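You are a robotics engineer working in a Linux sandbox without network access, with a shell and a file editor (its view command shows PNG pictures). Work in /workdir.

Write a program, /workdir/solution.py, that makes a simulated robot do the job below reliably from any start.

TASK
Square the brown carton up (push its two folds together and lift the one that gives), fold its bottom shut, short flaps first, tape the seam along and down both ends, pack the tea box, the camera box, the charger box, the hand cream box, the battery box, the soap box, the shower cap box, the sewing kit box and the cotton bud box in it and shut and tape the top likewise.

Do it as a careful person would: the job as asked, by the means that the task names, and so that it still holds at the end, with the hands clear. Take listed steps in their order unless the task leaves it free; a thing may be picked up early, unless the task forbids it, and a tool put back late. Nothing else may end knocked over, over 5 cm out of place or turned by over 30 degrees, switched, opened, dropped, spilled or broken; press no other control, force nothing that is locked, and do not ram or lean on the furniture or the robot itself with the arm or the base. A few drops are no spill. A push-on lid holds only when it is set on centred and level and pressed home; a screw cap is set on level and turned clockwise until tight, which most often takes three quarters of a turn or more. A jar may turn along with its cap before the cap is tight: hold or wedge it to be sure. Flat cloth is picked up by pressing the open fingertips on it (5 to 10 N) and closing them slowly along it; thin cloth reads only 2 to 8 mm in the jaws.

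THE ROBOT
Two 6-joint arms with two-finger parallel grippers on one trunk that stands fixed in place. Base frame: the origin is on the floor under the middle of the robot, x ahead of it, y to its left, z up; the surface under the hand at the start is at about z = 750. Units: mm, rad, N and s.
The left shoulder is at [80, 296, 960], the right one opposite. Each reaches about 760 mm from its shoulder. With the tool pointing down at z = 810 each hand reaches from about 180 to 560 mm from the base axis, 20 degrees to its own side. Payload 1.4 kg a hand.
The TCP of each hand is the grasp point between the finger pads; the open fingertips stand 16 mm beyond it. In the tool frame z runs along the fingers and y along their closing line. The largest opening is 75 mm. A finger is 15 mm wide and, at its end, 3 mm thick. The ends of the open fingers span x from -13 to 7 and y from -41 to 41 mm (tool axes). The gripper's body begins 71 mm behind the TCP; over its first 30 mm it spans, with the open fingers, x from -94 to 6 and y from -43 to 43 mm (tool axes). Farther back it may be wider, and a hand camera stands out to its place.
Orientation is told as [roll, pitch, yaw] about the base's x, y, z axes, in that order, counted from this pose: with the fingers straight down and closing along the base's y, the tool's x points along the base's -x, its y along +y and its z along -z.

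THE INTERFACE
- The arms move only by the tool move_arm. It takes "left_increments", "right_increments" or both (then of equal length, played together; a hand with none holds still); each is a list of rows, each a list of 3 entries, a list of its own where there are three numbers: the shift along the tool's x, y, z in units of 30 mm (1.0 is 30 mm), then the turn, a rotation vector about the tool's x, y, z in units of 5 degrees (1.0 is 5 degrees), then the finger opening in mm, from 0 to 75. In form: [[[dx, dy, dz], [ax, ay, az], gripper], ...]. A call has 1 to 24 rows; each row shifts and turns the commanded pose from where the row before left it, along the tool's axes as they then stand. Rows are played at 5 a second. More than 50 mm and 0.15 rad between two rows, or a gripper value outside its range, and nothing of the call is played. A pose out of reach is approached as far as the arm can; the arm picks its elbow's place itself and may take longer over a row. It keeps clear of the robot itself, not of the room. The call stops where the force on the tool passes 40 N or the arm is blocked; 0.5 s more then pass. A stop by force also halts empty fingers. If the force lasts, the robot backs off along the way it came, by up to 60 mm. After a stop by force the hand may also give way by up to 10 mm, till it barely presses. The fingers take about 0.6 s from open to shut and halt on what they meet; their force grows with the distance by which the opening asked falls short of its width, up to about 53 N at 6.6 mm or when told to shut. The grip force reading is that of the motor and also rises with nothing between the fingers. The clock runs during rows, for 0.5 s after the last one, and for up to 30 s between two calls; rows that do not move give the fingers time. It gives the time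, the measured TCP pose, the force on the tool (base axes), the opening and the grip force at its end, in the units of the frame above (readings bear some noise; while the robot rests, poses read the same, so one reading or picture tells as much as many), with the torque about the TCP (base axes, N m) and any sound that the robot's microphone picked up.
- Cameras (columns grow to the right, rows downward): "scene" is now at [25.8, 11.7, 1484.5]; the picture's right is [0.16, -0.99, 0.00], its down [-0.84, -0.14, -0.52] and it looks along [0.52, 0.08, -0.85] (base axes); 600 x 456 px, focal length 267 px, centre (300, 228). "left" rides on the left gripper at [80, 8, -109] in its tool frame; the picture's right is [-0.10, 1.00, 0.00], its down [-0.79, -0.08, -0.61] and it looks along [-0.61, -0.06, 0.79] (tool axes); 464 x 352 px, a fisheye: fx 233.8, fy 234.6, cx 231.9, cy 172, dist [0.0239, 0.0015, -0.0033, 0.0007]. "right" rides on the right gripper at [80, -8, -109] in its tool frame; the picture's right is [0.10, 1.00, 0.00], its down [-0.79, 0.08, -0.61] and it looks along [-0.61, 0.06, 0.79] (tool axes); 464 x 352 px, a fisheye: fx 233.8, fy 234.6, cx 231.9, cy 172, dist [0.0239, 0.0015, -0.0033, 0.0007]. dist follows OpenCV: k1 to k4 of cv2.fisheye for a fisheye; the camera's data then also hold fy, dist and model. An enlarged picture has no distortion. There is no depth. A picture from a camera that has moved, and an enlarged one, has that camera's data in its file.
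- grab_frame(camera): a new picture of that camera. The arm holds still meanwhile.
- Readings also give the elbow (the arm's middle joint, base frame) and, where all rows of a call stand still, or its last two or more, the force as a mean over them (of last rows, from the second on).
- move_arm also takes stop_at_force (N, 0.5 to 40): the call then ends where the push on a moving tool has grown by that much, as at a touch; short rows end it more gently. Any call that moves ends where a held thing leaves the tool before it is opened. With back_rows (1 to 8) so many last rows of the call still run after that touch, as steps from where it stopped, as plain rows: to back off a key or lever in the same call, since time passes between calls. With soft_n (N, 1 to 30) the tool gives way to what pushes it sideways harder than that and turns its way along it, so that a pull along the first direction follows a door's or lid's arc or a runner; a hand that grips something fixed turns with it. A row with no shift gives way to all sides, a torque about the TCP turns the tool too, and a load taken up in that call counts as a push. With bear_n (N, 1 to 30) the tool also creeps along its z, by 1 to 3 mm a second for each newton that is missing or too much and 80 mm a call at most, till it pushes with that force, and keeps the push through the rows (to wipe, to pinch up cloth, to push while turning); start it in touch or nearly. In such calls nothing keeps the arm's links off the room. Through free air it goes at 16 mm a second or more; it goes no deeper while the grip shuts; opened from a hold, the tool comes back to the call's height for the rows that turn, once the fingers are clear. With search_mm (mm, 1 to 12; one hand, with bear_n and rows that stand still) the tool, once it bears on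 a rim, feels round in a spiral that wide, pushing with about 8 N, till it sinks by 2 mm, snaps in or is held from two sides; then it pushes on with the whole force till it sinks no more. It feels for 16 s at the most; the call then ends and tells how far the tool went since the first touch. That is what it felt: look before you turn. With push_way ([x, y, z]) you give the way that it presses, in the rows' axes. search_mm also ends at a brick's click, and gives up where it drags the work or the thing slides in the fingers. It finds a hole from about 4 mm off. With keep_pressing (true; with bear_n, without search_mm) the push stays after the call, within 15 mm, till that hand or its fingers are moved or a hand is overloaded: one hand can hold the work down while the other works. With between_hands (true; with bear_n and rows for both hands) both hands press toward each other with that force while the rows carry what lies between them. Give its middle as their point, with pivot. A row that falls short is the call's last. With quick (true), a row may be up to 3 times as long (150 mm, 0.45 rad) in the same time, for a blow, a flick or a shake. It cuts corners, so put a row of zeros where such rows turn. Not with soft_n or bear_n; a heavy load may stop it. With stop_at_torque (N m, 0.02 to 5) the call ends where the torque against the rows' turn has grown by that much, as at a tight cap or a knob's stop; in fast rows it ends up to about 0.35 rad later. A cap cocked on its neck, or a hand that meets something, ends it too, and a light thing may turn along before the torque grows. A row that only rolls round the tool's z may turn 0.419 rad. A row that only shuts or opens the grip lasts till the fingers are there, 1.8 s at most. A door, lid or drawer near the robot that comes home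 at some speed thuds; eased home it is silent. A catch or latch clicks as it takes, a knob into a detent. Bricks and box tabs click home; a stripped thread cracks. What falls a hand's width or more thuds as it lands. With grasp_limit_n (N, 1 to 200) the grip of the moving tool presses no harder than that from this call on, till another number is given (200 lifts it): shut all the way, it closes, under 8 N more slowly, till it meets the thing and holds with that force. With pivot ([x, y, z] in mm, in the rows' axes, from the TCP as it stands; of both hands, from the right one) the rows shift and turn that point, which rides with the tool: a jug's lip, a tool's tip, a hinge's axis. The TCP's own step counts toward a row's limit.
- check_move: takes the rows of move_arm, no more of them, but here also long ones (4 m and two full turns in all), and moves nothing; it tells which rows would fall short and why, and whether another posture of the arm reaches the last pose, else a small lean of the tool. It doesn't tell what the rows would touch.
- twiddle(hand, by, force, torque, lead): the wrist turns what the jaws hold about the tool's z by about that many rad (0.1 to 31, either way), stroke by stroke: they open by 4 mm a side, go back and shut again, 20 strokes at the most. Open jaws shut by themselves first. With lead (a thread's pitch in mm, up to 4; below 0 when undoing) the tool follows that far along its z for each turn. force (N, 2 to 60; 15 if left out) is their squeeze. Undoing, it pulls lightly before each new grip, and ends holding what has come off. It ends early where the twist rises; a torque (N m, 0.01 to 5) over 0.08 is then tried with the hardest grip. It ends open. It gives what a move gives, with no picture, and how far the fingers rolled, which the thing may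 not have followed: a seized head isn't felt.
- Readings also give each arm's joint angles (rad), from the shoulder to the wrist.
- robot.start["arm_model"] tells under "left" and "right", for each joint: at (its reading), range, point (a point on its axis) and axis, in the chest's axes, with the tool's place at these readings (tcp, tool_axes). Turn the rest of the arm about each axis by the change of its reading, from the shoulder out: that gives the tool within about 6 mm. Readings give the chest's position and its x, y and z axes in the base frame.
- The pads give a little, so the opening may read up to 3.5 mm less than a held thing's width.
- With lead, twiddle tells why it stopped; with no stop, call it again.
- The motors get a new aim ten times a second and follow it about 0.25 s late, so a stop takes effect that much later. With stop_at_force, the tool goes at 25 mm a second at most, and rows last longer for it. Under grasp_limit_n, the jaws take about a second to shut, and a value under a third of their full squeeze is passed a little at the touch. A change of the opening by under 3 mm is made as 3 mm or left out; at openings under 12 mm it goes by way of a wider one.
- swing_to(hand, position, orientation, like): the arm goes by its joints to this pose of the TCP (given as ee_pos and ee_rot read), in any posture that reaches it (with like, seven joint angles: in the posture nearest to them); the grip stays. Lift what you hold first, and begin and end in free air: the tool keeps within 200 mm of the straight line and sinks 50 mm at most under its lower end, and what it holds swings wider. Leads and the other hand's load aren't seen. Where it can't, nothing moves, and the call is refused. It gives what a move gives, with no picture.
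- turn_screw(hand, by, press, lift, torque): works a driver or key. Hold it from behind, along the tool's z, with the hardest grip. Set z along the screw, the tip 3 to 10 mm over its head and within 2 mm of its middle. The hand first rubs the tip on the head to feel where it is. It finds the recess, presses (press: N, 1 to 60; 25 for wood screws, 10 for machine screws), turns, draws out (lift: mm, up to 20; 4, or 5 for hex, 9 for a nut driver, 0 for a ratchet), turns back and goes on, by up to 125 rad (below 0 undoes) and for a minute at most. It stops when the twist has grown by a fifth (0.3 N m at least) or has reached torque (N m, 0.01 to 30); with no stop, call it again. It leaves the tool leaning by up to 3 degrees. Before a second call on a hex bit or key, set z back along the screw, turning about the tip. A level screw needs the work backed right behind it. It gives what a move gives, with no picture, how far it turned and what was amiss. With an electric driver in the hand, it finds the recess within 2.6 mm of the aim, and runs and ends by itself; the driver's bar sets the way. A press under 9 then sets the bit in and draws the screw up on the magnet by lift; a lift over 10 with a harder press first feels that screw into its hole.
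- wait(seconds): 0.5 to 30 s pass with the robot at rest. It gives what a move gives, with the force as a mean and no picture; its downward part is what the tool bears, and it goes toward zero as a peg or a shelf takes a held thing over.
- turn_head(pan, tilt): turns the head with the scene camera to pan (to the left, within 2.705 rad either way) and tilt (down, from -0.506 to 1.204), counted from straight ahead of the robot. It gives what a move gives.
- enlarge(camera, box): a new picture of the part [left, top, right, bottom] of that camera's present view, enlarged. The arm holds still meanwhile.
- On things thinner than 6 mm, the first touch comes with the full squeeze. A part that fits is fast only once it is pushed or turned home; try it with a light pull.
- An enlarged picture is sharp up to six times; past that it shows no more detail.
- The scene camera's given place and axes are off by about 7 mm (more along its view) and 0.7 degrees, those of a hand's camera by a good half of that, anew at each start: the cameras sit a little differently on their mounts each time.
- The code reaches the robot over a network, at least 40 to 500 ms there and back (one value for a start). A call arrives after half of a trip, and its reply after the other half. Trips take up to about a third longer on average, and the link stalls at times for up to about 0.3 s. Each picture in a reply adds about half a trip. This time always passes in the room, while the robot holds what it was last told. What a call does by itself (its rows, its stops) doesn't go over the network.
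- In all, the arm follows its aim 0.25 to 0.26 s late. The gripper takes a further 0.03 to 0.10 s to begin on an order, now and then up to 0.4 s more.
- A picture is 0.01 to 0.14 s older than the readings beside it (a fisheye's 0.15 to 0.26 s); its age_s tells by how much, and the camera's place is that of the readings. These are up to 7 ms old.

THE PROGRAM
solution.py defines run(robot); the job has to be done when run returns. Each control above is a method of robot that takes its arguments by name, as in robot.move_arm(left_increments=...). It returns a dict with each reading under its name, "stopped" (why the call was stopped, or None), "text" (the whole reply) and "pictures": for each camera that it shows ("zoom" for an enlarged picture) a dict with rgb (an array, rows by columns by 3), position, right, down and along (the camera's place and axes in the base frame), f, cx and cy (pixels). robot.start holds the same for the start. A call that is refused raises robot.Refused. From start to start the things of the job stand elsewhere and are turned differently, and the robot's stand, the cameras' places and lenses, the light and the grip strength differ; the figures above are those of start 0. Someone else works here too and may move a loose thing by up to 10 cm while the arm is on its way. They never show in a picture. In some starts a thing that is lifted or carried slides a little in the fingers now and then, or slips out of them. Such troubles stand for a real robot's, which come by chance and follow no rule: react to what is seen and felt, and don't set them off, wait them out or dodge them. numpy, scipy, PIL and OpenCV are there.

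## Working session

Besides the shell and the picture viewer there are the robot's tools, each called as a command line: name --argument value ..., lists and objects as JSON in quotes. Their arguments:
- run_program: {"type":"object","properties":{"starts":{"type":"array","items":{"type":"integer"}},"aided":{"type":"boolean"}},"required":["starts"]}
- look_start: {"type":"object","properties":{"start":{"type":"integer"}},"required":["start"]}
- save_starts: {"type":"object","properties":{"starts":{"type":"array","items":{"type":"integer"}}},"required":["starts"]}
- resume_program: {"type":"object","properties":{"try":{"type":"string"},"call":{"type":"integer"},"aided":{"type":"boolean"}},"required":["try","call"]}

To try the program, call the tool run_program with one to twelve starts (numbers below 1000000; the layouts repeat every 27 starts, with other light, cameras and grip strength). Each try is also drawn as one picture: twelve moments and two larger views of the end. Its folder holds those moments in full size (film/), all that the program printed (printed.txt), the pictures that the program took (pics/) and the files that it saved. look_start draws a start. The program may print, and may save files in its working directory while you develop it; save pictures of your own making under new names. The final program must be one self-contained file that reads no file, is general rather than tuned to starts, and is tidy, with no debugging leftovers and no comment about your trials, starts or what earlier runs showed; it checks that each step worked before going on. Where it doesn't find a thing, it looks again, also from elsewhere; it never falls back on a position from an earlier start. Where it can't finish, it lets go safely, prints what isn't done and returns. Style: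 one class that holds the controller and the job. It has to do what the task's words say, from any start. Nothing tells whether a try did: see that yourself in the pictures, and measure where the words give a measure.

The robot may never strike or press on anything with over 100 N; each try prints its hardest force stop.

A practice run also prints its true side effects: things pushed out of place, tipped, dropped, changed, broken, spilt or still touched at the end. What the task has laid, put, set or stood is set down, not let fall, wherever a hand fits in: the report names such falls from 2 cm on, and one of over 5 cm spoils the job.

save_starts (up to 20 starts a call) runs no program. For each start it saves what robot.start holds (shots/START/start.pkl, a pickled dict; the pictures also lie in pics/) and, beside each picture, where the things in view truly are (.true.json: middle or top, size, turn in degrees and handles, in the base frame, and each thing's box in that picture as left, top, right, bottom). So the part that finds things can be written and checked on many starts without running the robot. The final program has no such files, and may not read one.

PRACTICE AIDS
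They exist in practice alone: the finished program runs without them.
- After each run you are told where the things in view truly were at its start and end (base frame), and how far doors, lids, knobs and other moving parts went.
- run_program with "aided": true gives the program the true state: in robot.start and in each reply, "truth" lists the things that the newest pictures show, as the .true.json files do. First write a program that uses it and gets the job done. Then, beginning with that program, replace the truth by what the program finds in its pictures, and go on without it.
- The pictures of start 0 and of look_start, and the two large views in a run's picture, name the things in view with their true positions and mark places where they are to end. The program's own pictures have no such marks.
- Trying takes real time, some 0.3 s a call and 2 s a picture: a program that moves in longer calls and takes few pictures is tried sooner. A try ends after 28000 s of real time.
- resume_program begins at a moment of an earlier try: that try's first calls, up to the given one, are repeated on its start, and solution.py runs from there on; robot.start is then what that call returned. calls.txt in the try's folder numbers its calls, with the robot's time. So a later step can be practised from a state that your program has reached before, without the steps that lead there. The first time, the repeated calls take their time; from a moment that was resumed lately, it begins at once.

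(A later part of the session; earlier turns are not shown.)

```bash
cd /workdir && cat src/d_job.py
```

```text
    # ---------------------------------------------------------------- the carton's frame

    def set_frame(self, origin, yaw):
        """u runs to the right along the carton, v away from the robot."""
        self.origin, self.yaw, self.u, self.v = origin, yaw, heading(yaw - 90), heading(yaw)

    def at(self, a, b, z):
        return self.origin + a * self.u + b * self.v + z * Z

    def both(self, make, *stages):
        """Paths for the two hands from make(hand, *stage)."""
        return {hand: [make(hand, *stage) for stage in stages] for hand in HANDS}

    def park(self, *hands, aside=0):
        """Takes hands up and aside, out of the head camera's view of the work."""
        paths = {}
        for hand in hands or HANDS:
            p = vec(315 - aside / 2, (340 + aside) * SIDE[hand], self.headroom)
            if 'wall' in self.fixtures:
                p[1] -= max(115 - gap(self.fixtures['wall'], p), 0)
            paths[hand] = tip_way(p, tool_axes(heading(SIDE[hand] * 10) * 0.3 - Z, -X))
        self.swing(**paths)

    def rise(self, *hands, height=None):
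        """Takes hands straight up, above the carton or to a given height, and parks them."""
        paths = {}
        for hand in hands or HANDS:
            p, R = self.want[hand][:2]
            paths[hand] = loose_way(hand, p + max((height or self.headroom) - (p + R @ TIP)[2], 0) * Z, R)
        self.swing(**paths)
        self.park(*hands)

    def release(self, hand, p):
        """Lowers what a hand holds until the TCP is at p, lets go of it and takes the hand up."""
        self.move(10, **{hand: way(p + 4 * Z)})
        self.forget(hand)
        self.move(10, **{hand: [way(p), way(), way(grip=min(75, self.opening(hand) + 38)), way(p + 50 * Z)]})
        self.move(**{hand: loose_way(hand, p + 130 * Z, self.want[hand][1])})

    def forget(self, hand):
        self.load[hand], self.contact[hand] = (0.0, ZERO), TIP
        self.taken.pop(hand, None)

    def put_back(self, hand):
        """Returns what a hand holds to where it was taken."""
        (p, R), (q, Q) = self.taken[hand], self.want[hand][:2]
        lift = max(985 - (q + Q @ self.contact[hand])[2], 0) * Z
        self.swing(**{hand: [loose_way(hand, q + lift, Q), loose_way(hand, p + 200 * Z, R)]})
        self.move(**{hand: way(p + 50 * Z, R)})
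        self.release(hand, p)

    # ---------------------------------------------------------------- the tape gun

    def gun_side(self):
        """Whether the right hand reaches the lying gun with its camera on the nose's side (1) or the other (-1)."""
        grip, yaw = self.gun
        return -1 if abs(wrap(yaw - bearing(grip - arm_base(RIGHT)))) < 100 else 1

    def see_gun(self, side=0):
        """Finds the lying gun with the right hand's camera, at last from above it."""
        for attempt in range(6):
            if self.gun:
                grip, nose = self.gun[0], heading(self.gun[1])
                camera = nose * (side if side and not attempt else self.gun_side())
                self.swing(right=loose_way(RIGHT, grip + 150 * Z + 22 * (nose + camera), tool_axes(-Z, camera), 75))
            else:
                self.park(RIGHT, aside=50 * attempt)
            grip, yaw, match = find_gun(self.look(RIGHT))
            self.report_gun(grip, yaw, match)
            expected, self.gun = self.gun, (grip, yaw) if match > 0.3 else None
            if expected and self.gun and self.gun_is_at(*expected, 30):
                return
        raise RuntimeError('cannot find the tape gun')

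    def gun_is_at(self, grip, yaw, tolerance):
        return norm(self.gun[0] - grip) < tolerance and abs(wrap(self.gun[1] - yaw)) < tolerance / 2.3

    def grasp_gun(self, side, *places):
        """Grasps the lying gun's handle, the hand leaning no more than it must to reach these places. Whether it holds."""
        def axes(yaw, lean, tilt):
            return turn(Z, yaw) @ turn(X, tilt) @ tool_axes(X * sin(lean) - Z * cos(lean), side * X)

        def margin(slant):
            return min(0.05, *[inverse(RIGHT, p + 50 * Z, axes(yaw, *slant))[1] for p, yaw in (self.gun, *places)])

        slants = sorted(product(range(-24, 41, 4), range(-40, 41, 5)), key=lambda slant: np.abs(slant) @ (1, 6))
        grip, R = self.gun[0], axes(self.gun[1], *(max(slants, key=margin) if places else slants[0]))
        self.limit_grip(RIGHT, 200)
        self.swing(right=loose_way(RIGHT, grip + 110 * Z, R, 60))
        self.move(right=way(grip + 50 * Z, R))
        self.settle(RIGHT)
        self.move(15, right=[way(grip), way(grip=0)])
        if 18 < self.opening(RIGHT) < 25 + 30 * abs(R[2, 1]):
            self.load[RIGHT], self.taken[RIGHT] = (5.0, side * vec(54, -15, 0)), (grip, R)
            return True
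        self.move(right=[way(grip=75), way(grip + 50 * Z)])
        return False

    def holds_gun(self):
        return abs(self.opening(RIGHT) - 21.5) < 3.5

    def shift_gun(self, to_grip, to_yaw):
        """Lifts the lying gun a little and lays it down elsewhere."""
        for _ in range(5):
            self.see_gun()
            if self.gun_is_at(to_grip, to_yaw, 20):
                return self.park(RIGHT)
            self.gun_home = self.gun_home or self.gun
            if self.grasp_gun(self.gun_side(), (to_grip, to_yaw)):
                to_R = turn(Z, to_yaw - self.gun[1]) @ self.want[RIGHT][1]
                self.move(15, right=[way(self.gun[0] + 22 * Z), way(to_grip + 22 * Z, to_R)])
                self.release(RIGHT, to_grip)
                self.gun = to_grip, to_yaw
        raise RuntimeError('the tape gun does not stay in the hand')

    def gun_place(self):
        """Where the gun lies out of the carton's way, turned so that it can be taken the other way round for taping."""
        azimuth = np.degrees(np.arcsin((self.lane - 215) / 450))
        return np.r_[(arm_base(RIGHT) + 450 * heading(azimuth))[:2], GUN_GRIP], azimuth + 70

    def set_gun_aside(self):
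        self.shift_gun(*self.gun_place())

    # ---------------------------------------------------------------- squaring

    def drag(self, spots, origin, yaw):
        """Slides the carton to another place under two fingertips, the left and the right one's at spots."""
        paths = {}
        for hand, (a, b, z) in zip(HANDS, spots):
            track = [self.origin + share * (origin - self.origin) + z * Z
                     + turn(Z, self.yaw + share * (yaw - self.yaw)) @ vec(b, -a, 0) for share in (0, 0.33, 0.67, 1)]
            p, q = track[0], track[-1]
            R = within_reach(hand, [p + 60 * Z, q + 60 * Z], tool_axes(-Z, arm_base(hand) - p), (3, 1, 2), 0.12)
            pull = 3 * unit(q - p) - 6 * Z
            paths[hand] = [tip_way(p + 60 * Z, R, 0), tip_way(p + 10 * Z, R), tip_way(p, R, 0, -6 * Z),
                           *[tip_way(point, R, 0, pull) for point in track], tip_way(q, R, 0, -4 * Z),
                           tip_way(q, R), tip_way(q + 15 * Z, R, 14), tip_way(q + 60 * Z, R)]
        self.swing(**{hand: path[0] for hand, path in paths.items()})
        self.move(**{hand: path[1] for hand, path in paths.items()})
        self.move(12, pressing=True, **{hand: path[2:] for hand, path in paths.items()})

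    def place_flat(self):
        """Slides the flat carton to where both hands reach its folds."""
        place = vec(500, self.lane, TABLE)
        for _ in range(4):
            self.see_flat(self.flat.centre, 30)
            if norm(self.origin - place) < 18 and abs(self.yaw) < 4:
                return
            self.drag([(-70, -20, 8), (220, -20, 8)], place, 0)
            self.flat = self.flat._replace(centre=place - 85 * Y, yaw=0)
            self.park()
        raise RuntimeError('the flat carton does not slide')

    def open_carton(self):
        for hand in HANDS:
            self.limit_grip(hand, 200)
        for _ in range(5):
            self.place_flat()
            self.square_up()
            self.park()
            self.see_carton((*self.at(50, 0, 0)[:2], self.yaw, 50), (20, 30, 5, 30, *OPEN), (True, False, OPEN))
            if self.shear > 50:
                del self.fixtures['flat']
                self.squared = True
                return
        raise RuntimeError('the carton does not open')

    def at_fold(self, hand, a, z, force, lean):
        """The edge of the upper fingertip at a fold of the flat carton."""
        inward, grip = self.u * SIDE[hand], 0 if hand == LEFT else 10
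        R = tool_axes(inward * sin(lean) - Z * cos(lean) + 0.35 * self.v, -self.v)
        edge = TIP - Y * SIDE[hand] * (3 + grip / 2)
        return way(self.at(a, -10, z + (6 + grip) * sin(lean)) - R @ edge, R, grip, force)

    def square_up(self, left_lean=40, right_lean=37):
        """Pushes the folds together, lifts the right one and takes it well past upright."""
        u = self.u

        def left(a, z, force=ZERO, more=0):
            return self.at_fold(LEFT, a, z, force, left_lean + more)

        def right(a, z, force=ZERO, more=0):
            return self.at_fold(RIGHT, a, z, force, right_lean + more)

        def arc(angle, push):
            return right(120 + 170 * cos(angle), 170 * sin(angle) - 6, -push * (u * cos(angle) + Z * sin(angle)),
                         -angle / 10)

        def lift(*stages):
            self.move(10, pressing=True, right=[arc(*stage) for stage in stages],
                      left=[left(-120, 0, max(push * cos(angle) - 4, 0) * u - 8 * Z, angle / 10) for angle, push in stages])

        self.swing(left=left(-140, 90), right=right(310, 90))
        self.move(left=left(-138, 25), right=right(308, 25))
        self.settle(*HANDS)
        self.move(8, pressing=True, left=left(-132, 0, -8 * Z), right=right(304, 0, -6 * Z))
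        self.feel(RIGHT, Z)
        self.move(8, pressing=True, right=[right(304, 0, -2 * Z), right(278, 0, -5 * u - 2 * Z)])
        self.origin = self.origin - 12 * u
        self.move(10, pressing=True, left=left(-120, 0, 11 * u - 8 * Z), right=right(290, 0, -14 * u - 2 * Z))
        for more in 0, 3, 6:
            lift((14, 16 + more), (28, 19 + more))
            self.call('wait', seconds=1)
            lift((45, 14 + more))
            view = self.zoom(self.at(60, 0, 60), 250)
            top_wall = project(view, np.array([self.at(*point) for point in grid((15, 40, 70), (95, 110, 125), (125,))]))
            self.report_lift(view, top_wall)
            if sample(np.float32(brownness(view, self.table_tint)), top_wall).mean() > 0.4:
                break
        lift((60, 9), (80, 6), (98, 6))
        self.move(left=[left(-140, 70, more=10), left(-280, 170)])
        self.move(10, right=[arc(115, 7), arc(135, 7), arc(120, 3), arc(105, 3), arc(90, 3), right(210, 215, more=-9)])

    # ---------------------------------------------------------------- turning the carton

    def on_short_flap(self, hand, edge, yaw, tilt, pitch, grip=None, back=0, lift=0, shear=90):
        """A pinch on the near short flap of the carton tilted up about its far edge on the table."""
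        ahead, u = heading(yaw), heading(yaw - 90)
        along, across = ahead * cos(tilt) - Z * sin(tilt), ahead * sin(tilt) + Z * cos(tilt)
        flap = u * cos(shear) + across * sin(shear)
        fingers, (height, depth) = along * cos(pitch) - flap * sin(pitch), (110, 14) if pitch > 0 else (92, 30)
        p = edge + (3 + lift) * Z - SIDE[hand] * 121 * u + height * flap - (self.length - depth) * along - back * fingers
        return way(p, tool_axes(fingers, -flap), grip)

    def check_pinch(self, *hands):
        for hand in hands:
            if not 0.8 < self.opening(hand) < 5.5:
                raise RuntimeError(f'the {hand} hand does not hold its flap')

    def stand_up(self, to_centre, to_yaw):
        """Takes the lying carton by its near short flaps and stands it on its far end."""
        self.length = 189 if self.upright else 270
        start, yaw, shear = self.at(0, self.length - 135, 0), self.yaw, self.shear
        end = to_centre - 86 * heading(to_yaw)
        half, pinch = vec(485, (start[1] + end[1]) / 2, TABLE), self.on_short_flap
        self.swing(left=pinch(LEFT, start + 120 * Z, yaw, 0, 40, 75, 45, 0, shear))
        self.move(left=pinch(LEFT, start, yaw, 0, 18, 75, np.clip(self.at(-121, -135, 0)[0] - 318, 24, 46), 22, shear))
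        self.settle(LEFT, tolerance=4)
        self.move(left=[pinch(LEFT, start, yaw, 0, 10, 75, 0, 0, shear), way(grip=0)])
        self.note_('pinched')
        self.check_pinch(LEFT)
        self.move(15, left=[pinch(LEFT, start, yaw, 10, 10, 0, 0, 0, 85), pinch(LEFT, (start + half) / 2, yaw, 30, 10),
                            pinch(LEFT, half, 0, 50, 10)])
        self.note_('50')
        self.check_pinch(LEFT)
        self.swing(right=pinch(RIGHT, half, 0, 50, -35, 75, 100))
        self.move(right=[pinch(RIGHT, half, 0, 50, -35), way(grip=0)])
        self.check_pinch(RIGHT)
        self.move(left=[way(grip=24), pinch(LEFT, half, 0, 50, -35), way(grip=0)])
        self.note_('regrasped')
        self.check_pinch(*HANDS)
        stages = (half, 0, 53, 16), (0.6 * half + 0.4 * end, 0.33, 66, 22), (end + 15 * Y, 0.5, 84, 24), (end, 1, 93, 22), (end, 1, 90, -2)
        self.move(15, **self.both(pinch, *[(edge, share * to_yaw, tilt, -35, 0, 0, lift) for edge, share, tilt, lift in stages]))
        self.relax()
        self.set_frame(to_centre + (self.length - 87.5) * Z, to_yaw)

    def carry(self, centre, yaw):
        """Lifts the standing carton by its pinched short flaps and sets it down at another place."""
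        Q, to = turn(Z, yaw - self.yaw), np.r_[centre[:2], self.origin[2]]
        paths = {}
        for hand, (p, R, _, _) in self.want.items():
            q = to + Q @ (p - self.origin)
            paths[hand] = [way(p + 12 * Z), way(q + 12 * Z, Q @ R), way(q)]
        self.move(12, **paths)
        self.set_frame(to, yaw)

    def erect(self, centre, yaw):
        """Gets the squared carton to stand at a place, its short flaps upright between the fingers of both hands."""
        self.headroom = 1025 if self.upright else 1065
        if self.lying:
            self.stand_up(*((centre, yaw) if self.upright else (centre - (12, 12, 0), yaw - 3)))
        else:
            self.pinch_short_flaps()
            self.carry(centre, yaw)
        for attempt in range(4):
            self.check_pinch(*HANDS)
            self.see_standing(OPEN, 5, 20)
            if norm((self.origin - centre)[:2]) < 14 + 5 * attempt and abs(self.yaw - yaw) < 2.5 + attempt:
                return
            self.carry(centre, yaw)
        raise RuntimeError('the carton does not come to its place')

    def bent(self, hand, end, *folds):
        """The path that folds the upright short flap at one end, pinched by a hand, inward by these angles."""
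        p, R = self.want[hand][:2]
        hinge = np.r_[p[:2], self.origin[2]]
        turns = [turn(heading(self.yaw - 90 + self.shear), fold * SIDE[end]) for fold in folds]
        return [way(hinge + Q @ (p - hinge), Q @ R) for Q in turns]
< truncated lines 290-405 >
...fingertips on it."""
        pinch, tip = self.on_long_flap, self.fingertip
        self.swing(left=pinch(1, fold, 60, 70, 25))
        self.pinch_long_flap(1, fold)
        if norm(self.want[RIGHT][0] - self.origin) < 120:
            for push in 9, 0:
                self.move(12, left=[pinch(1, angle, push=2) for angle in (15, 30, 40)])
                self.note_('back 43')
                if self.opening(LEFT) < 5.5 or not push:
                    break
                self.move(12, left=pinch(1, 0))
                self.move(12, right=way(force=-push * Z))
            self.check_pinch(LEFT)
            self.swing(30, right=[self.bar(-45, 70, b=-30), self.bar(0, 130, b=-35)])
        self.move(12, left=[pinch(1, max(angle, fold), push=2) for angle in (45, 60, 76)])
        self.note_('back 76')
        down, *away = pinch(1, 80), pinch(1, 80, 34, up=12), pinch(1, 80, back=55, up=12)
        self.swing(right=tip(85, 20, 120))
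        self.see_standing((87, 87, self.folds[2], 75), (2, 2, 3, 6), 18)
        self.check_folds(50, 50, -20, 50)
        b = (27, 37, 20)[self.tried['back flap'] % 3]
        self.tried['back flap'] += 1
        self.move(15, right=[tip(70, b, 60), tip(70, b, 24)])
        self.move(15, left=down, right=tip(70, b, 14, 6.5))
        self.note_('R on')
        self.move(left=away)
        self.note_('released')
        self.move(12, right=tip(70, b, 7, 8))
        self.note_('back flat')

    def fold_front_flap(self, fold):
        """Folds the front flap with the left hand, and leaves its fingertips on both long flaps."""
        pinch = self.on_long_flap
        self.move(left=pinch(-1, fold, 60, 55, 20))
        self.see_standing((90, 90, fold, 90), (1, 1, 3, 3))
        self.check_folds(70, 70, -20, 70)
        self.tried['back flap'] -= 1
        self.pinch_long_flap(-1, fold)
        self.move(12, left=[pinch(-1, max(angle, fold)) for angle in (15, 30, 45, 60, 76)])
        self.note_('front')
        self.swivel()
        self.note_('swivelled')
        self.move(left=[way(grip=14), pinch(-1, 50, 50), pinch(-1, 50, back=55, up=8)])
        self.swing(left=self.straddle(-25, 120, a=-130))
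        self.see_standing((90, 90, 40, 90), (1, 1, 6, 3))
        self.move(left=self.straddle(-30, 75))
        self.move(12, left=[self.straddle(-57 + 60 * sin(angle), 4 + 60 * cos(angle), turn(self.u, -angle) @ self.v * push)
                            for angle, push in ((15, 0), (35, 0), (55, 1), (72, 2))] + [self.straddle(0, 7, -12 * Z)])
        self.move(right=[way(), self.shifted(RIGHT, 45 * Z, 14), self.fingertip(160, -40, 130)])
        self.park(RIGHT)

    def fold_long_flaps(self):
        front, back = self.folds[2:] * (self.folds[2:] > 12)
        if min(front, back) < 44:
            self.fold_back_flap(back)
            self.fold_front_flap(front)
        else:
            self.swing(left=self.straddle(0, 120, grip=75))
            self.settle(LEFT)
            self.move(12, left=[self.straddle(0, 25, -5 * Z, grip=75), self.straddle(0, 7, -12 * Z)])
        self.see_standing(SHUT, (1, 1, 5, 5))
        self.check_folds(78, 78, 78, 78)

    def straddle(self, b, z, force=ZERO, a=-75, grip=52):
        """The left hand's open fingertips, one for each long flap."""
        R = tool_axes(self.u * sin(35) - Z * cos(35), -self.u)
        return tip_way(self.at(a, b, z), within_reach(LEFT, self.at(a, b, z), R, (2, 1, 2), 0.04), grip, force)

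    # ---------------------------------------------------------------- taping

    def take_gun(self):
        """Picks the lying gun up with the hand camera toward its nose, and anew if it has slipped in the fingers."""
        for _ in range(6):
            self.see_gun(1)
            if not self.gun_is_at(*self.gun_place(), 26):
                self.set_gun_aside()
                continue
            if not self.grasp_gun(1):
                continue
            self.contact[RIGHT] = ROLLER
            grip, R = self.want[RIGHT][:2]
            self.move(15, right=[way(grip + 50 * Z), loose_way(RIGHT, grip + 200 * Z, R)])
            if self.holds_gun():
                self.swing(right=self.roller(240, 70, 12))
            if not self.holds_gun():
                self.forget(RIGHT)
            elif self.see_roller():
                return
            else:
                self.lay_gun_down()
        raise RuntimeError('the tape gun does not stay in the hand')

    def lay_gun_down(self):
        self.swing(right=self.roller(240, 150 if self.upright else 80, 12))
        self.put_back(RIGHT)

    def roller(self, a, z, lean, push=(0, 0), skew=0, b=0):
        """The gun nose down with its roller over the seam; push is along u and z."""
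        u = heading(self.yaw - 90 + skew)
        R = turn(u, -4) @ tool_axes(np.cross(Z, u), u * sin(lean) - Z * cos(lean))
        return way(self.at(a, b, z) - R @ self.contact[RIGHT], R, 0, push[0] * self.u + push[1] * Z)

    def see_roller(self):
        """Holds the roller beside the carton's right end and finds where it sits in the hand. Whether it was found."""
        for a in 165, 195:
            self.move(right=self.roller(a, 35, 12))
            self.settle(RIGHT)
            p, R = self.pose(RIGHT)
            guess = p + R @ ROLLER
            shift, match = find_roller(self.zoom(guess, 110), guess, R, (R * (5, 5, 12)).T, self.table_tint)
            self.report_roller(ROLLER + shift @ R, match)
            if match > 0.55:
                self.contact[RIGHT] = ROLLER + shift @ R
                return True
        return False

    def see_roller_on_top(self):
        """Corrects the right hand's readings by where the roller is seen to stand on the carton."""
        self.feel(RIGHT, Z, 25)
        p, R = self.pose(RIGHT)
        guess = p + R @ self.contact[RIGHT]
        shift, match = find_roller(self.zoom(guess, 110), guess, R, 9 * np.array([X, Y]), self.table_tint)
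        self.report_roller(self.contact[RIGHT] + shift @ R, match)
        if match > 0.5:
            self.correct(RIGHT, shift)

    def roll(self, *path):
        """Rolls the gun along a path. Gives what was heard: a rip is tape running off, a snap is tape parting."""
        self.sounds = []
        self.move(8, fragile=True, right=list(path))
        return re.findall('rip|snap', ' '.join(self.sounds)) or ['nothing']

    def anchor(self, z, force=ZERO, back=0, grip=None):
        """The left fingertips on the far left corner of the shut carton, out of the gun's way."""
        R = tool_axes(heading(-100) * sin(66) - Z * cos(66), -Z) @ turn(Z, -55)
        p = self.at(-80, 64, z) - back * R[:, 2]
        return tip_way(p, within_reach(LEFT, p, R), grip, force)

    def start_tape(self):
        """Lays tape up the right end and onto the top, while the left hand holds the flaps down."""
        roller, end, top = self.roller, False, False
        for again in range(3):
            if again and not self.see_roller():
                break
            self.move(15, right=roller(158, -46, 12))
            self.settle(RIGHT)
            self.move(8, right=[roller(134, -46, 12), roller(134, -46, 12, (-4.5, 0))])
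            self.feel(RIGHT, self.u, 25)
            self.troller()
            end |= self.roll(roller(134, -46, 12, (-4.5, 0)), roller(134, -6, 12, (-4.5, 0.5)))[-1] == 'rip'
            self.move(8, right=[roller(134, 14, 12), roller(130, 34, 12), roller(100, 32, 12), roller(102, 19, 12),
                                roller(102, 19, 12, (0, -7))])
            self.see_roller_on_top()
            top |= self.roll(roller(102, 19, 12, (0, -7)), roller(35, 19, 12, (-0.5, -7)))[-1] == 'rip'
            self.sealed |= top
            self.troller()
            if end and top:
                return
            self.move(15, right=[roller(35, 19, 12), roller(60, 120, 12), roller(170, 120, 12)])
        raise RuntimeError('the tape does not take')

    def finish_tape(self):
        """Lays the tape on along the seam and down the left end, and tears it off."""
        skew = np.clip(45 - self.yaw, 0, 16)

        def roller(a, z, lean, push=(0, 0), b=0):
            return self.roller(a, z, lean, push, skew * min(lean / 54, 1), b)

        self.move(left=[self.straddle(0, 7), self.straddle(0, 50), self.straddle(30, 70, a=-200)])
        self.swing(left=self.anchor(50, back=40, grip=0))
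        self.move(left=self.anchor(25))
        self.move(12, left=[self.anchor(10), self.anchor(10, (-12 if self.upright else -15) * Z)])
        for a, lean in (-25, 27), (-88, 50):
            self.roll(roller(a, 19, lean, (-0.5, -7)))
            self.see_roller_on_top()
        self.roll(roller(-110, 19, 54, (-0.5, -7)))
        self.note_('far edge')
        self.troller()
        self.move(8, right=[roller(-120, 19, 55), roller(-148, 18, 58)])
        for b in 0, -9, 9:
            self.move(8, right=[roller(-150, -8, 58, b=b), roller(-137, -8, 58, b=b), roller(-137, -8, 58, (4.5, 0), b)])
            self.feel(RIGHT, self.u, 25)
            heard = self.roll(*[roller(-137, z, lean, (4.5, -0.5), b) for z, lean in ((-8, 58), (-30, 58), (-50, 54))])
            self.note_('down')
            self.troller()
            self.move(8, right=[roller(-137, -48, 54, b=b), roller(-160, -42, 52)])
            if heard[0] == 'rip':
                break
        self.move(left=[self.anchor(10), self.anchor(24, back=8), self.anchor(55, back=30)])
        self.park(LEFT)
        self.move(right=self.roller(-170, 75, 40, skew=skew))

    def tape(self):
        """Tapes the seam of the flaps that the left hand holds down, and checks the tape."""
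        self.take_gun()
        self.start_tape()
        self.finish_tape()
        self.lay_gun_down()
        self.park()
        self.see_standing(SHUT, (1, 1, 5, 5), 25)
        view = self.zoom(self.origin, 150)
        covered, left_end = taped_share(view, self.table_tint, self.origin, self.yaw), end_is_taped(view, self.origin, self.yaw)
        self.report_tape(left_end, covered)
        if covered < 0.97 or not left_end:
            raise RuntimeError('the tape does not cover the seam and both ends')
        self.taped, self.creased, self.folds = True, False, vec(*SHUT)

    def on_front_flap(self, fold, grip=None, back=0):
        """The right hand's pinch from above on the middle of the front flap."""
        Q = turn(self.u, -fold)
        R = Q @ tool_axes(-self.u * sin(15) - Z * cos(15), self.u)
        return loose_way(RIGHT, self.at(0, -84, 4) + Q @ ((62 + back) * Z), R, grip)

    def haul(self, centre, yaw):
        """Draws the open carton to a place by its front flap, which is bent out of the short flaps' way if they are up."""
        fold, pinch = self.folds[2], self.on_front_flap
        self.swing(right=[pinch(fold / 2, 55, 110), pinch(fold, 55, 60)])
        self.settle(RIGHT, tolerance=4)
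        self.move(right=[pinch(fold), way(grip=0)])
        self.check_pinch(RIGHT)
        if self.stacks and not self.creased:
            self.move(15, right=[pinch(angle) for angle in (-15, -30, -10)])
            self.folds[2] = fold = -3
        self.set_frame(np.r_[centre[:2], self.origin[2]], yaw)
        self.move(12, right=[pinch(fold), way(grip=34)])
        self.move(right=pinch(fold, back=70))
        self.rise(RIGHT)
        self.see_standing(self.folds, 5, 18)

    def close(self, centre, yaw):
        """Folds the open end shut at a place and tapes it, going on from how far that has got."""
        if self.lying or not self.creased:
            if self.stacks:
                self.haul(self.origin, self.yaw)
            self.erect(centre, yaw)
            self.crease_short_flaps()
        elif self.sealed:
            self.slide(centre + vec(-42, -28, 0), 29)
        elif self.folds[2] < 20 and (norm((self.origin - centre)[:2]) > 30 or abs(self.yaw - yaw) > 8):
            self.haul(centre, yaw)
        if max(self.folds[2:]) < 20:
            self.fold_short_flaps()
        self.fold_long_flaps()
        self.tape()

    def hook(self, hand, centre, yaw, pitch, gap=0, squeeze=0):
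        """The pad of the outer one of the open fingers on an end wall, the inner finger beside a long wall."""
        inward, slant = heading(yaw - 90) * SIDE[hand], heading(yaw) * cos(pitch) - Z * sin(pitch)
        R = tool_axes(inward * sin(36) + slant * cos(36), np.cross(slant, heading(yaw - 90)))
        return way(centre - (124 + gap) * inward - R @ self.contact[hand], R, 75, squeeze * inward)

    def lay_down(self, to_centre, to_yaw):
        """Takes the carton between both hands and lays it on its back, its open end toward the robot."""
        start, yaw = self.at(0, -64, -45), self.yaw
        end = to_centre + 5 * heading(to_yaw) + 152 * Z
        self.contact = {hand: TIP + 37.5 * SIDE[hand] * Y for hand in HANDS}
        self.swing(**{hand: loose_way(hand, *self.hook(hand, start + 95 * Z, yaw, 45, 60)[:3]) for hand in HANDS})
        self.move(**self.both(self.hook, (start + 20 * Z - 15 * self.v, yaw, 35, 60), (start - 10 * self.v, yaw, 30, 25)))
        self.settle(*HANDS, tolerance=4)
        self.note_('near')
        self.move(8, **self.both(self.hook, (start, yaw, 30, 12), (start, yaw, 30), (start, yaw, 30, 0, 7)))
        self.note_('squeezed')
        for stage in ((start + 50 * Z + 20 * X, yaw, 32, 0, 7), ((start + end) / 2 + 84 * Z, to_yaw, 38, 0, 7),
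                      (end + 70 * Z - 30 * X, to_yaw, 47, 0, 7), (end - 10 * Z, to_yaw, 47, 0, 7)):
            self.move(10, **self.both(self.hook, stage))
            self.note_('turning')
        self.move(10, **self.both(self.hook, (end, to_yaw, 47), (end + 12 * Z, to_yaw, 50, 25), (end + 80 * Z, to_yaw, 50, 40)))
        self.contact = {hand: TIP for hand in HANDS}
        self.set_frame(to_centre, to_yaw)

    def slide(self, centre, yaw):
        """Slides the carton, lying or standing with its taped end up, to a place."""
        for attempt in range(4):
            place, top = np.r_[centre[:2], self.origin[2]], 176 if self.lying else 7
            if norm(self.origin - place) < (30 if self.lying else 20) + 4 * attempt and abs(self.yaw - yaw) < 6 + 4 * self.lying:
                return
            self.drag([(-80, 0, top), (80, 0, top)], place, yaw + 0.12 * (yaw - self.yaw))
            self.set_frame(place, yaw)
            self.park()
            self.see_squared((self.lying, self.upright, self.folds))

    def turn_over(self):
        """Stands the carton on its taped bottom, by way of its back, ready for packing."""
        centre, yaw = TURNING_PLACE
        if not self.upright:
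            self.slide(centre, yaw)
            self.lay_down(centre + 57 * X, yaw)
            self.rise()
            self.see_squared((True, True, OPEN), (False, True, OPEN), (False, False, SHUT))
        if not self.upright:
            raise RuntimeError('the carton does not turn over')
        if self.lying:
            self.slide(centre + 57 * X, yaw)
        self.erect(*PACKING_PLACE)
        self.splay()
```

```bash
cd /workdir && sed -n 288,408p src/d_job.py
```

```text
        turns = [turn(heading(self.yaw - 90 + self.shear), fold * SIDE[end]) for fold in folds]
        return [way(hinge + Q @ (p - hinge), Q @ R) for Q in turns]

    def on_end_flap(self, end, fold, grip=None, back=0):
        """A pinch from above on the standing carton's short flap at one end."""
        along = heading(self.yaw - 90 + self.shear)
        Q = turn(along, fold * SIDE[end])
        R = Q @ tool_axes(along * sin(35) - Z * cos(35), -along)
        return way(self.at(-121 * SIDE[end], 6, 0) + Q @ ((65 + back) * Z) - back / 2 * along, R, grip)

    def splay(self):
        """Bends the short flaps, both still pinched, outward and out of the packing hand's way."""
        self.move(15, **{hand: self.bent(hand, hand, -25, -50, -80, -40) for hand in HANDS})
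        self.note_('splayed')
        self.move(**{hand: [way(grip=34), self.withdrawn(hand, 70)] for hand in HANDS})
        self.rise()
        self.see_standing(SPLAYED, (8, 8, 3, 3))

    def pinch_short_flaps(self):
        """Pinches both short flaps and takes them upright; a splayed left one is bent back so that it stays so."""
        folds, pinch = dict(zip(HANDS, self.folds)), self.on_end_flap
        self.swing(**{hand: [loose_way(hand, *pinch(hand, folds[hand] * 0.4, 55, 95)[:3]), pinch(hand, folds[hand], 55, 60)]
                      for hand in HANDS})
        self.settle(*HANDS)
        self.move(**{hand: [pinch(hand, folds[hand]), way(grip=0)] for hand in HANDS})
        self.check_pinch(*HANDS)
        self.move(15, left=[pinch(LEFT, share * folds[LEFT]) for share in (0.5, 0, -0.67, 0)],
                  right=[pinch(RIGHT, share * folds[RIGHT]) for share in (1, 1, 0.5, 0)])

    # ---------------------------------------------------------------- folding

    def crease(self, end):
        self.move(15, right=self.bent(RIGHT, end, 15, 30, 52, 25))
        self.move(right=[way(grip=40), self.withdrawn(RIGHT, 75)])
        self.rise(RIGHT)

    def crease_short_flaps(self):
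        """Bends both short flaps inward, so that they stay leaning. Both hands pinch them at first."""
        self.move(left=[way(grip=40), self.withdrawn(LEFT, 70)])
        self.rise(LEFT)
        self.crease(RIGHT)
        self.see_standing((0, 22, 0, 0), (8, 10, 3, 3))
        fold = self.folds[0]
        p, R = self.on_end_flap(LEFT, fold, back=60)[:2]
        self.swing(right=[loose_way(RIGHT, p + height * Z, R, 60) for height in (35, 0)])
        self.settle(RIGHT)
        self.move(right=[self.on_end_flap(LEFT, fold), way(grip=0), self.on_end_flap(LEFT, 0)])
        self.check_pinch(RIGHT)
        self.crease(LEFT)
        self.see_standing((20, 20, 0, 0), (10, 10, 3, 3))
        self.creased = True

    def fingertip(self, a, b, z, push=0):
        """The right fingertips over the carton, the hand leaning out over its right end."""
        R = tool_axes(0.45 * self.v - self.u * sin(25) - Z * cos(25), 0.7 * self.u - self.v)
        return tip_way(self.at(a, b, z), within_reach(RIGHT, self.at(a, b, z), R), 0, -push * Z)

    def bar(self, a, z, lean=44, push=0, b=-6):
        """The right hand with the slope of its fingers level, or less so, and its wrist leaning away from the back flap."""
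        R = turn(self.u, 18) @ tool_axes(-self.u * sin(lean) - Z * cos(lean), -self.u)
        return tip_way(self.at(a, b, z), within_reach(RIGHT, self.at(a, b, z), R, (1, 3, 1.2), 0.04), 0, -push * Z)

    def fold_short_flaps(self):
        """Folds the right flap down under the right hand's heel, then the left one under its fingers; it stays on both."""
        bar, shift = self.bar, 0
        self.swing(right=bar(10, 150))
        for _ in range(3):
            self.move(right=bar(10, 100))
            self.settle(RIGHT, tolerance=4)
            self.move(15, right=[bar(-10, 55, 44, 3), bar(-33, 20, 44, 3), bar(-36, -2, 46, 6) if self.upright else bar(-40, -24, 38, 4)])
            self.note_('right')
            start = min(self.folds[0], 20)
            arc = [(shift - 143 + 84 * sin(fold), 84 * cos(fold) - 2) for fold in (start, 32, 50, 68, 80)]
            self.move(right=[bar(-35, 40), bar(-35, 125), bar(arc[0][0] - 5, 125, 33)])
            self.move(15, right=[bar(*arc[0], 33), *[bar(*point, 33, push) for point, push in zip(arc[1:], (4, 3, 3, 3))],
                                 bar(shift - 59, -3, 43, 6)])
            self.note_('left')
            jammed = self.miss(RIGHT)[2] < -18
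            self.see_standing((88, 88, 0, 0), 4, 16)
            if not jammed and min(self.folds[:2]) > 60:
                return
            shift += 10 if jammed else -12
            self.move(right=[bar(-60, 60), bar(-60, 125), bar(10, 125)])
        raise RuntimeError('the short flaps do not go down')

    def check_folds(self, *least):
        for name, fold, needed in zip(('left', 'right', 'front', 'back'), self.folds, least):
            if fold < needed:
                raise RuntimeError(f'the {name} flap is not shut')

    def on_long_flap(self, side, fold, grip=None, back=0, up=0, push=0):
        """The left hand at the left end of the back (side 1) or front (-1) long flap."""
        flap, pitch = Z * cos(fold) - side * self.v * sin(fold), 6 + back / 7
        fingers = self.u * cos(pitch) - flap * sin(pitch)
        p = self.at(-102 + 84 * side * cos(self.shear) - back, 84 * side, 4 + up) + 60 * flap
        return way(p, tool_axes(fingers, -flap), grip, -push * Z)

    def pinch_long_flap(self, side, fold):
        for deeper in 0, 10:
            self.move(left=self.on_long_flap(side, fold, 60, 45))
            self.settle(LEFT, tolerance=4)
            self.move(left=[self.on_long_flap(side, fold, back=-deeper), way(grip=0)])
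            if self.opening(LEFT) > 0.8:
                break
        self.check_pinch(LEFT)

    def swivel(self):
        """Draws the carton's left end in by its pinched flap, until the arms can pass each other in taping."""
        angle = np.clip((17.5 + self.origin @ vec(0.06, 0.082, 0) - self.yaw) / 1.24, 0, 24)
        pivot, Q = self.at(160, 0, 0), turn(Z, angle)
        forces = {LEFT: -2 * self.v, RIGHT: -5 * Z}
        self.move(8, **{hand: [way(force=forces[hand]), (*loose_way(hand, pivot + Q @ (p - pivot), Q @ R)[:3], forces[hand]),
                               way(force=force)]
                        for hand, (p, R, _, force) in self.want.items()})
        self.set_frame(pivot + Q @ (self.origin - pivot), self.yaw + angle)

    def fold_back_flap(self, fold):
        """Folds the back flap over the short ones with the left hand, and leaves the right fingertips on it."""
        pinch, tip = self.on_long_flap, self.fingertip
        self.swing(left=pinch(1, fold, 60, 70, 25))
        self.pinch_long_flap(1, fold)
```

```bash
cd /workdir && cat src/e_boxes.py src/g_run.py
```

```text
    # ---------------------------------------------------------------- choosing grasps

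    def obstacles(self, name):
        return {other: block for other, block in {**self.boxes, **self.fixtures}.items() if other != name}

    def awkwardness(self, hand, name, p, R, opening):
        """A cost for each of many poses by reach and clearance, and the thing that is nearest to the hand."""
        margin = np.minimum(inverse(hand, p, R)[1], inverse(hand, p + LIFT * Z, R)[1])
        cost = 100 * np.maximum(0.15 - margin, 0) + 1000 * (margin < 0.03)
        nearest, within = np.full(len(p), '', object), margin >= 0.03
        p, R = p[within], R[within]
        points = p[:, None] + np.concatenate(hand_parts(opening)) @ R.transpose(0, 2, 1)
        camera, obstacles = points[:, -8:], self.obstacles(name)
        gaps = np.array([gap(block, points).min(1) for block in obstacles.values()])
        room = np.minimum(gap(self.fixtures['wall'], points).min(1),
                          gap(self.fixtures['lever'], np.linspace(arm_base(hand), p - R @ WRIST, 12)).min(0) - 45)
        cost[within] += (2 * np.maximum(14 - gaps.min(0), 0) + 3 * np.maximum(TABLE + 12 - camera[..., 2].min(1), 0)
                         + 5 * np.maximum(((190, 882) - points[..., ::2]).min(2).max(1), 0) + 8 * np.maximum(15 - room, 0))
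        nearest[within] = np.array(list(obstacles))[gaps.argmin(0)]
        return cost, nearest

    def grasp_poses(self, name, across, options):
        """Tool poses across one of a box's sides for rows of (flip, skew, pitch, offset, depth)."""
        box, (flip, skew, pitch, offset, depth) = self.boxes[name], options.T
        along = box.yaw + 90 * (1 - across) + flip
        R = tool_axes(heading(along + skew) * cos(pitch)[:, None] - np.outer(sin(pitch), Z), -heading(along + skew))
        tip = box.centre + np.outer(box.half[2] - depth + 6 * cos(pitch), Z) + heading(along) * (8 * cos(pitch) + offset)[:, None]
        return tip - R @ TIP, R

    def best_of(self, hand, name, across, options, dislike):
        (p, R), width = self.grasp_poses(name, across, options), 2 * self.boxes[name].half[across]
        opening = min(75, width + 22)
        cost, nearest = self.awkwardness(hand, name, p, R, opening)
        best = np.argmin(cost + dislike)
        return Grasp((cost + dislike)[best], hand, name, p[best], R[best], opening, width, nearest[best])

    def best_grasp(self, hand, name):
        half, grasps = self.boxes[name].half, []
        flip, skew, pitch, off, raised = grid((0, 180), (-16, -8, 0, 8, 16), (95, 85, 75, 66, 58, 52, 46, 42),
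                                              (0, 0.4, 0.8), (0, 6)).T
        for across in (0, 1):
            options = np.c_[flip, skew, pitch, off * (6 - half[1 - across]), min(26, 2 * half[2] - 4) - raised]
            dislike = (0.1 * np.abs(pitch - 78) + 0.4 * np.abs(skew) + 10 * off ** 2 + 0.6 * raised
                       + 1.2 * np.maximum(2 * half[across] / cos(skew) + 15 * np.abs(sin(skew)) - 54, 0))
            grasps.append(self.best_of(hand, name, across, options, dislike))
        return min(grasps)

    def best_pull(self, hand, name):
        """For a box too far to grasp: the upper finger's pad on its top, the lower finger before it."""
        box = self.boxes[name]
        pitch, swing, roll, off, aside = grid((36, 40, 44, 48, 52, 56), (-14, 0, 14), (-90, 90), np.arange(0, 29, 3),
                                              np.arange(-16, 17, 4)).T
        azimuth = bearing(box.centre - arm_base(hand)) + swing
        R = tool_axes(heading(azimuth) * cos(pitch)[:, None] - np.outer(sin(pitch), Z), -Z) @ turn(Z, roll)
        tip = box.centre + box.half[2] * Z - heading(azimuth) * off[:, None] + heading(azimuth + 90) * aside[:, None]
        opening = np.minimum((2 * box.half[2] - 4) / cos(pitch) - 3, 60)
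        down = -R[..., 1] * np.sign(R[:, 2:, 1]) * opening[:, None]
        inset = (box.half - np.abs((tip - box.centre) @ turn(Z, box.yaw)))[:, :2].min(1)
        room = np.minimum(gap(box, tip + down + 5 * R[..., 0]), gap(box, tip + down - 5 * R[..., 0]))
        cost = 12 + 2 * np.maximum(box.half[2] + 3 - inset, 0) + 3 * np.maximum(4 - room, 0) + 0.2 * np.abs(aside)
        p, good = tip + down / 2 - R @ TIP, np.argsort(cost + 1000 * (inverse(hand, tip - R @ TIP, R)[1] < 0.03))[:300]
        extra, nearest = self.awkwardness(hand, name, p[good], R[good], 40)
        best = np.argmin(cost[good] + extra)
        i = good[best]
        return Grasp(cost[i] + extra[best], hand, name, p[i], R[i], opening[i], 0, nearest[best])

    def best_place(self, grasp, spots, dislike, need=6):
        """Which of the spots to set a grasped box on: the cost, the box's centre and the turn that it gets.

        need is the most that it costs if the box is awkward to take from there for packing."""
        def cost_of(p, R):
            return self.awkwardness(grasp.hand, grasp.name, centre + Q @ (p - box.centre), Q @ R, grasp.opening)[0]

        box, others = self.boxes[grasp.name], self.obstacles(grasp.name).values()
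        crowding = np.maximum(box.half[:2].min() + 30 - np.min([gap(block, spots + 15 * Z) for block in others], 0), 0)
        index, swing = grid(np.argsort(dislike + crowding)[:150], np.arange(-60, 61, 15)).T
        index = index.astype(int)
        centre = spots[index] + box.half[2] * Z
        angle = bearing((centre - arm_base(grasp.hand)).T) + swing - bearing(grasp.R[:, 2] - grasp.R[:, 0])
        Q = turn(Z, angle)
        outline = centre[:, None] + (grid((-1, 0, 1), (-1, 0, 1), (-0.2,)) * box.half) @ turn(Z, -box.yaw - angle)
        room = np.min([gap(block, outline).min(1) for block in others], 0)
        cost = cost_of(grasp.p, grasp.R) + 1.2 * np.maximum(30 - room, 0) + 1000 * (room < 5) + 0.04 * np.abs(swing) + dislike[index]
        if grasp.hand == LEFT:
            poses = self.grasp_poses(grasp.name, *self.packing_options(grasp.name, 3))
            cost += np.minimum(np.minimum(*map(cost_of, *poses)), need)
        best = cost.argmin()
        return cost[best], centre[best], angle[best]

    # ---------------------------------------------------------------- clearing the work area

    def stowed(self, centre, margin=0):
        """Whether a box there is clear of the carton's work area and easy for the left hand to reach."""
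        return ((centre[..., 1] > self.lane + 205 + margin + 3 * (centre[..., 2] - TABLE))
                & (gap(OPEN_CARTON, centre) > 58 + margin) & (norm((centre - arm_base(LEFT))[..., :2]) < 635 - margin))

    def free_spots(self, name):
        """Places to stow a box on, and how much each is in the way of the work or of reaching other boxes."""
        spots = grid(np.arange(290, 680, 16), np.arange(self.lane + 247, 620, 16), (TABLE,))
        spots = spots[self.stowed(spots + self.boxes[name].half[2] * Z, 13) & (gap(self.table, spots) < -48)
                      & (gap(self.fixtures['wall'], spots) > 75)]
        dislike = 0.1 * np.maximum(self.lane + 290 - spots[:, 1], 0) - 0.012 * norm(spots - vec(430, 100, TABLE))
        for other, box in self.boxes.items():
            out = box.centre - arm_base(LEFT)
            if other != name and not self.stowed(box.centre) and box.centre[1] > -20 and norm(out[:2]) > 620:
                lane = Block(box.centre - 120 * heading(bearing(out)), bearing(out), vec(120, 35, 100))
                dislike += np.clip(45 - gap(lane, spots), 0, 40)
        return spots, dislike

    def relay_spots(self):
        """Places on the flat carton where the left hand can take a box over, and how far they are for it."""
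        spots = np.array([self.at(a, b, 12) for a, b in grid(range(-75, 60, 20), range(-90, 91, 20))])
        return spots, 0.08 * np.abs(norm((spots - arm_base(LEFT))[:, :2]) - 520)

    def next_clearing(self):
        """The easiest next move toward having all boxes stowed; None when they are."""
        options = []
        for name, box in self.boxes.items():
            if not self.stowed(box.centre):
                for hand in HANDS if box.centre[2] - box.half[2] < TABLE + 6 else (LEFT,):
                    grasp = self.best_grasp(hand, name)
                    options.append(grasp._replace(cost=grasp.cost + 6 * (hand == RIGHT)))
                    if 640 < norm((box.centre - arm_base(hand))[:2]) < 770:
                        options.append(self.best_pull(hand, name))
        options = [grasp._replace(cost=grasp.cost + 12 * self.tried[grasp.hand, grasp.name, grasp.width]) for grasp in options]
        best = min(options, default=None)
        if best and best.cost > 30 and best.nearest in self.boxes and self.stowed(self.boxes[best.nearest].centre):
            blocker = self.best_grasp(LEFT, best.nearest)
            return min(best, blocker._replace(cost=blocker.cost + 25 * self.tried[LEFT, blocker.name, blocker.width]))
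        return best

    # ---------------------------------------------------------------- moving boxes

    def limit_grip(self, hand, newtons):
        self.call('move_arm', grasp_limit_n=newtons, **{hand + '_increments': [[[0, 0, 0], [0, 0, 0], self.want[hand][2]]]})

    def aim(self, grasp):
        """Looks at a box from above the grasp. Gives the grasp corrected, or None if the box is elsewhere."""
        hand, box = grasp.hand, self.boxes[grasp.name]
        p, R = self.want[hand][:2]
        vantage = grasp.p + LIFT * Z - 45 * grasp.R[:, 2] * (1, 1, 0)
        height = 950 if 'carton' in self.fixtures else 875
        self.swing(**{hand: [loose_way(hand, np.r_[p[:2], max(p[2], height)], R),
                             loose_way(hand, np.r_[vantage[:2], height], grasp.R, grasp.opening)]})
        self.move(**{hand: loose_way(hand, vantage, grasp.R)})
        view = self.look(hand)
        seen, score = max((fit_box(view, box._replace(yaw=box.yaw + quarter), (7, 7, 4, 4), 18)
                           for quarter in (0, 90)[:1 + (grasp.name == 'tea')]), key=lambda match: match[1])
        seen = seen._replace(centre=view.position + RANGE * (seen.centre - view.position))
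        self.report(grasp, box, seen, score)
        needed = max((0.75 if grasp.name in PALE else 0.95) - 0.1 * self.unseen[grasp.name], 0.5)
        if score < needed or abs(seen.centre[2] - box.centre[2]) > 13:
            self.unseen[grasp.name] += 1
            self.boxes[grasp.name], score = self.spot_box(view, grasp.name)
            if score < 0.9 or norm(self.boxes[grasp.name].centre - box.centre) < 10:
                self.boxes[grasp.name] = box
                self.find_again(grasp.name)
            return None
        self.unseen[grasp.name] = 0
        self.boxes[grasp.name] = seen._replace(centre=np.r_[seen.centre[:2], box.centre[2]])
        if norm(seen.centre - box.centre) > 22 or abs(seen.yaw - box.yaw) > 12:
            return None
        Q = turn(Z, seen.yaw - box.yaw)
        return grasp._replace(p=seen.centre + Q @ (grasp.p - box.centre), R=Q @ grasp.R)

    def find_again(self, *needed):
        """Takes the hands out of the way and looks for all boxes that are still on the table."""
        self.rise(height=950 if 'carton' in self.fixtures else 865)
        self.find_boxes(*needed)
        if 'flat' in self.fixtures:
            self.see_flat(self.flat.centre, 25)
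            for name, box in self.boxes.items():
                ray, raised = self.head.position - box.centre, 12 * (gap(self.flat, box.centre * (1, 1, 0) + TABLE * Z) < 0)
                self.boxes[name] = box._replace(centre=box.centre + ray / ray[2] * (TABLE + raised + box.half[2] - box.centre[2]))

    def holds(self, grasp):
        return abs(self.opening(grasp.hand) - grasp.width + 1) < 6

    def lost(self, grasp):
        """Whether a carried box has slipped out; it is then looked for."""
        if self.holds(grasp):
            return False
        self.forget(grasp.hand)
        self.move(**{grasp.hand: way(grip=grasp.opening)})
        self.find_again(grasp.name)
        return True

    def lower(self, hand, p, *heights):
        """Takes a hand straight down to a place, by way of heights above it where it is trimmed."""
        for height in heights:
            self.move(15, **{hand: way(p + height * Z)})
            self.retrim(hand)
        self.move(10, **{hand: way(p)})

    def pick(self, grasp):
        """Grasps a box and lifts it. Gives the grasp as it was made, or None."""
        hand = grasp.hand
        self.move(**{hand: way(grasp.p + 52 * Z, grasp.R)})
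        self.settle(hand, tolerance=4)
        self.lower(hand, grasp.p, 40, 30)
        self.brief(hand)
        if 4 < -self.miss(hand)[2] < 12:
            self.retrim(hand)
            self.move(**{hand: way()})
        if -self.miss(hand)[2] < 7:
            self.move(**{hand: way(grip=0)})
            self.brief(hand)
            made = grasp._replace(p=self.pose(hand)[0])
            if self.holds(grasp):
                self.move(15, **{hand: way(grasp.p + LIFT * Z)})
                if self.holds(grasp):
                    self.taken[hand] = made.p, made.R
                    return made
        return self.move(**{hand: [way(grip=75), way(grasp.p + LIFT * Z)]})

    def put(self, grasp, centre, angle):
        """Carries a box low over the table and sets it down."""
        hand, box = grasp.hand, self.boxes[grasp.name]
        base, Q = arm_base(hand), turn(Z, wrap(angle))
        a, b = grasp.p - base, centre + Q @ (grasp.p - box.centre) - base
        path = []
        for share in np.linspace(0, 1, 5)[1:]:
            radius, azimuth = ((1 - share) * vec(norm(a[:2]), bearing(a)) + share * vec(norm(b[:2]), bearing(b)))
            path.append(way(base + radius * heading(azimuth) + (max(a[2], b[2]) + LIFT) * Z, turn(Z, share * wrap(angle)) @ grasp.R))
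        outline = np.concatenate([p + np.concatenate(hand_parts(75)) @ R.T for p, R, _, _ in path[:-1]])
        if 'carton' in self.fixtures and gap(self.fixtures['carton'], outline).min() < 10:
            path = [loose_way(hand, p + 130 * Z, R) for p, R, _, _ in [self.want[hand], *path]] + path[-1:]
        self.move(25, **{hand: path})
        if self.lost(grasp):
            return
        self.lower(hand, base + b - 3 * Z, 30, 15)
        self.brief(hand)
        self.forget(hand)
        self.move(**{hand: [way(grip=grasp.opening), way(base + b + LIFT * Z)]})
        self.boxes[grasp.name] = Block(centre, box.yaw + angle, box.half)

    def pull(self, grasp):
        """Draws a box nearer under a finger's pad."""
        hand, box = grasp.hand, self.boxes[grasp.name]
        out = (box.centre - arm_base(hand)) * (1, 1, 0)
        shift = -unit(out) * np.clip(norm(out) - 650, 35, 70)
        self.move(**{hand: way(grasp.p + 38 * Z, grasp.R)})
        self.settle(hand)
        self.move(8, pressing=True, **{hand: [way(grasp.p), way(force=-4 * Z), way(grasp.p + shift, force=1.5 * unit(shift) - 4 * Z),
                                              way(), way(grasp.p + 1.2 * shift + LIFT * Z)]})
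        self.find_again(grasp.name)

    def shift_box(self, grasp, *places):
        """One try at pulling a box nearer or at setting it on the best of the places."""
        self.tried[grasp.hand, grasp.name, grasp.width] += 1
        grasp = self.aim(grasp)
        if grasp and not grasp.width:
            self.pull(grasp)
        elif grasp:
            cost, centre, angle = self.best_place(grasp, *places)
            if cost > 500:
                raise RuntimeError(f'there is no room for the {grasp.name} box')
            grasp = self.pick(grasp)
            if grasp:
                self.put(grasp, centre, angle)

    def clear_work_area(self):
        """Stows all boxes on the left; the right hand passes those that only it can reach by way of the flat carton."""
        last = LEFT
        for hand in HANDS:
            self.limit_grip(hand, 12)
        for _ in range(45):
            grasp = self.next_clearing()
            if grasp is None:
                return self.rise(last, height=865)
            if grasp.cost > 500:
                raise RuntimeError(f'the {grasp.name} box is out of reach')
            if grasp.hand != last:
                self.rise(last, height=865)
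                last = grasp.hand
            self.shift_box(grasp, *(self.free_spots(grasp.name) if last == LEFT else self.relay_spots()))
        raise RuntimeError('the boxes cannot be cleared away')

    # ---------------------------------------------------------------- the whole job

    def let_go(self, hand):
        """Sets down what a hand holds, opens it and takes it clear."""
        self.move(**{hand: way(*self.pose(hand))})
        if hand in self.taken and self.opening(hand) > 10:
            height = self.taken[hand][0][2]
            try:
                self.put_back(hand)
            except RuntimeError:
                self.release(hand, np.r_[self.pose(hand)[0][:2], height])
        else:
            self.forget(hand)
            self.move(**{hand: [way(grip=max(40, self.want[hand][2])), self.withdrawn(hand, 45)]})
        self.rise(hand)

    def attempt(self, step):
        """Tries a step up to four times, with the hands taken clear after each failure. Whether it worked."""
        troubles = RuntimeError, ValueError, self.robot.Refused
        for again in range(4):
            try:
                if again and self.squared:
                    self.see_anew()
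                step()
                return True
            except troubles as trouble:
                self.report_trouble()
                print('Trouble:', trouble)
            for hand in RIGHT, LEFT:
                with suppress(*troubles):
                    self.let_go(hand)
        return False

    def work(self):
        steps = {'finding the things': self.take_stock,
                 'laying the tape gun ready': self.set_gun_aside,
                 'clearing the work area': self.clear_work_area,
                 'squaring the carton': self.open_carton,
                 'shutting and taping the bottom': lambda: self.close(*BOTTOM_PLACE),
                 'turning the carton over': self.turn_over,
                 'packing the boxes': self.pack,
                 'shutting and taping the top': lambda: self.close(*TOP_PLACE)}
        undone = list(steps)
        while undone and self.attempt(steps[undone[0]]):
            undone.pop(0)
        if self.gun_home and not self.attempt(lambda: self.shift_gun(*self.gun_home)):
            undone.append('putting the tape gun back')
        print('Not done: ' + ', '.join(undone) + '.' if undone else 'The carton is packed and taped.')


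def run(robot):
    Packer(robot).work()
```

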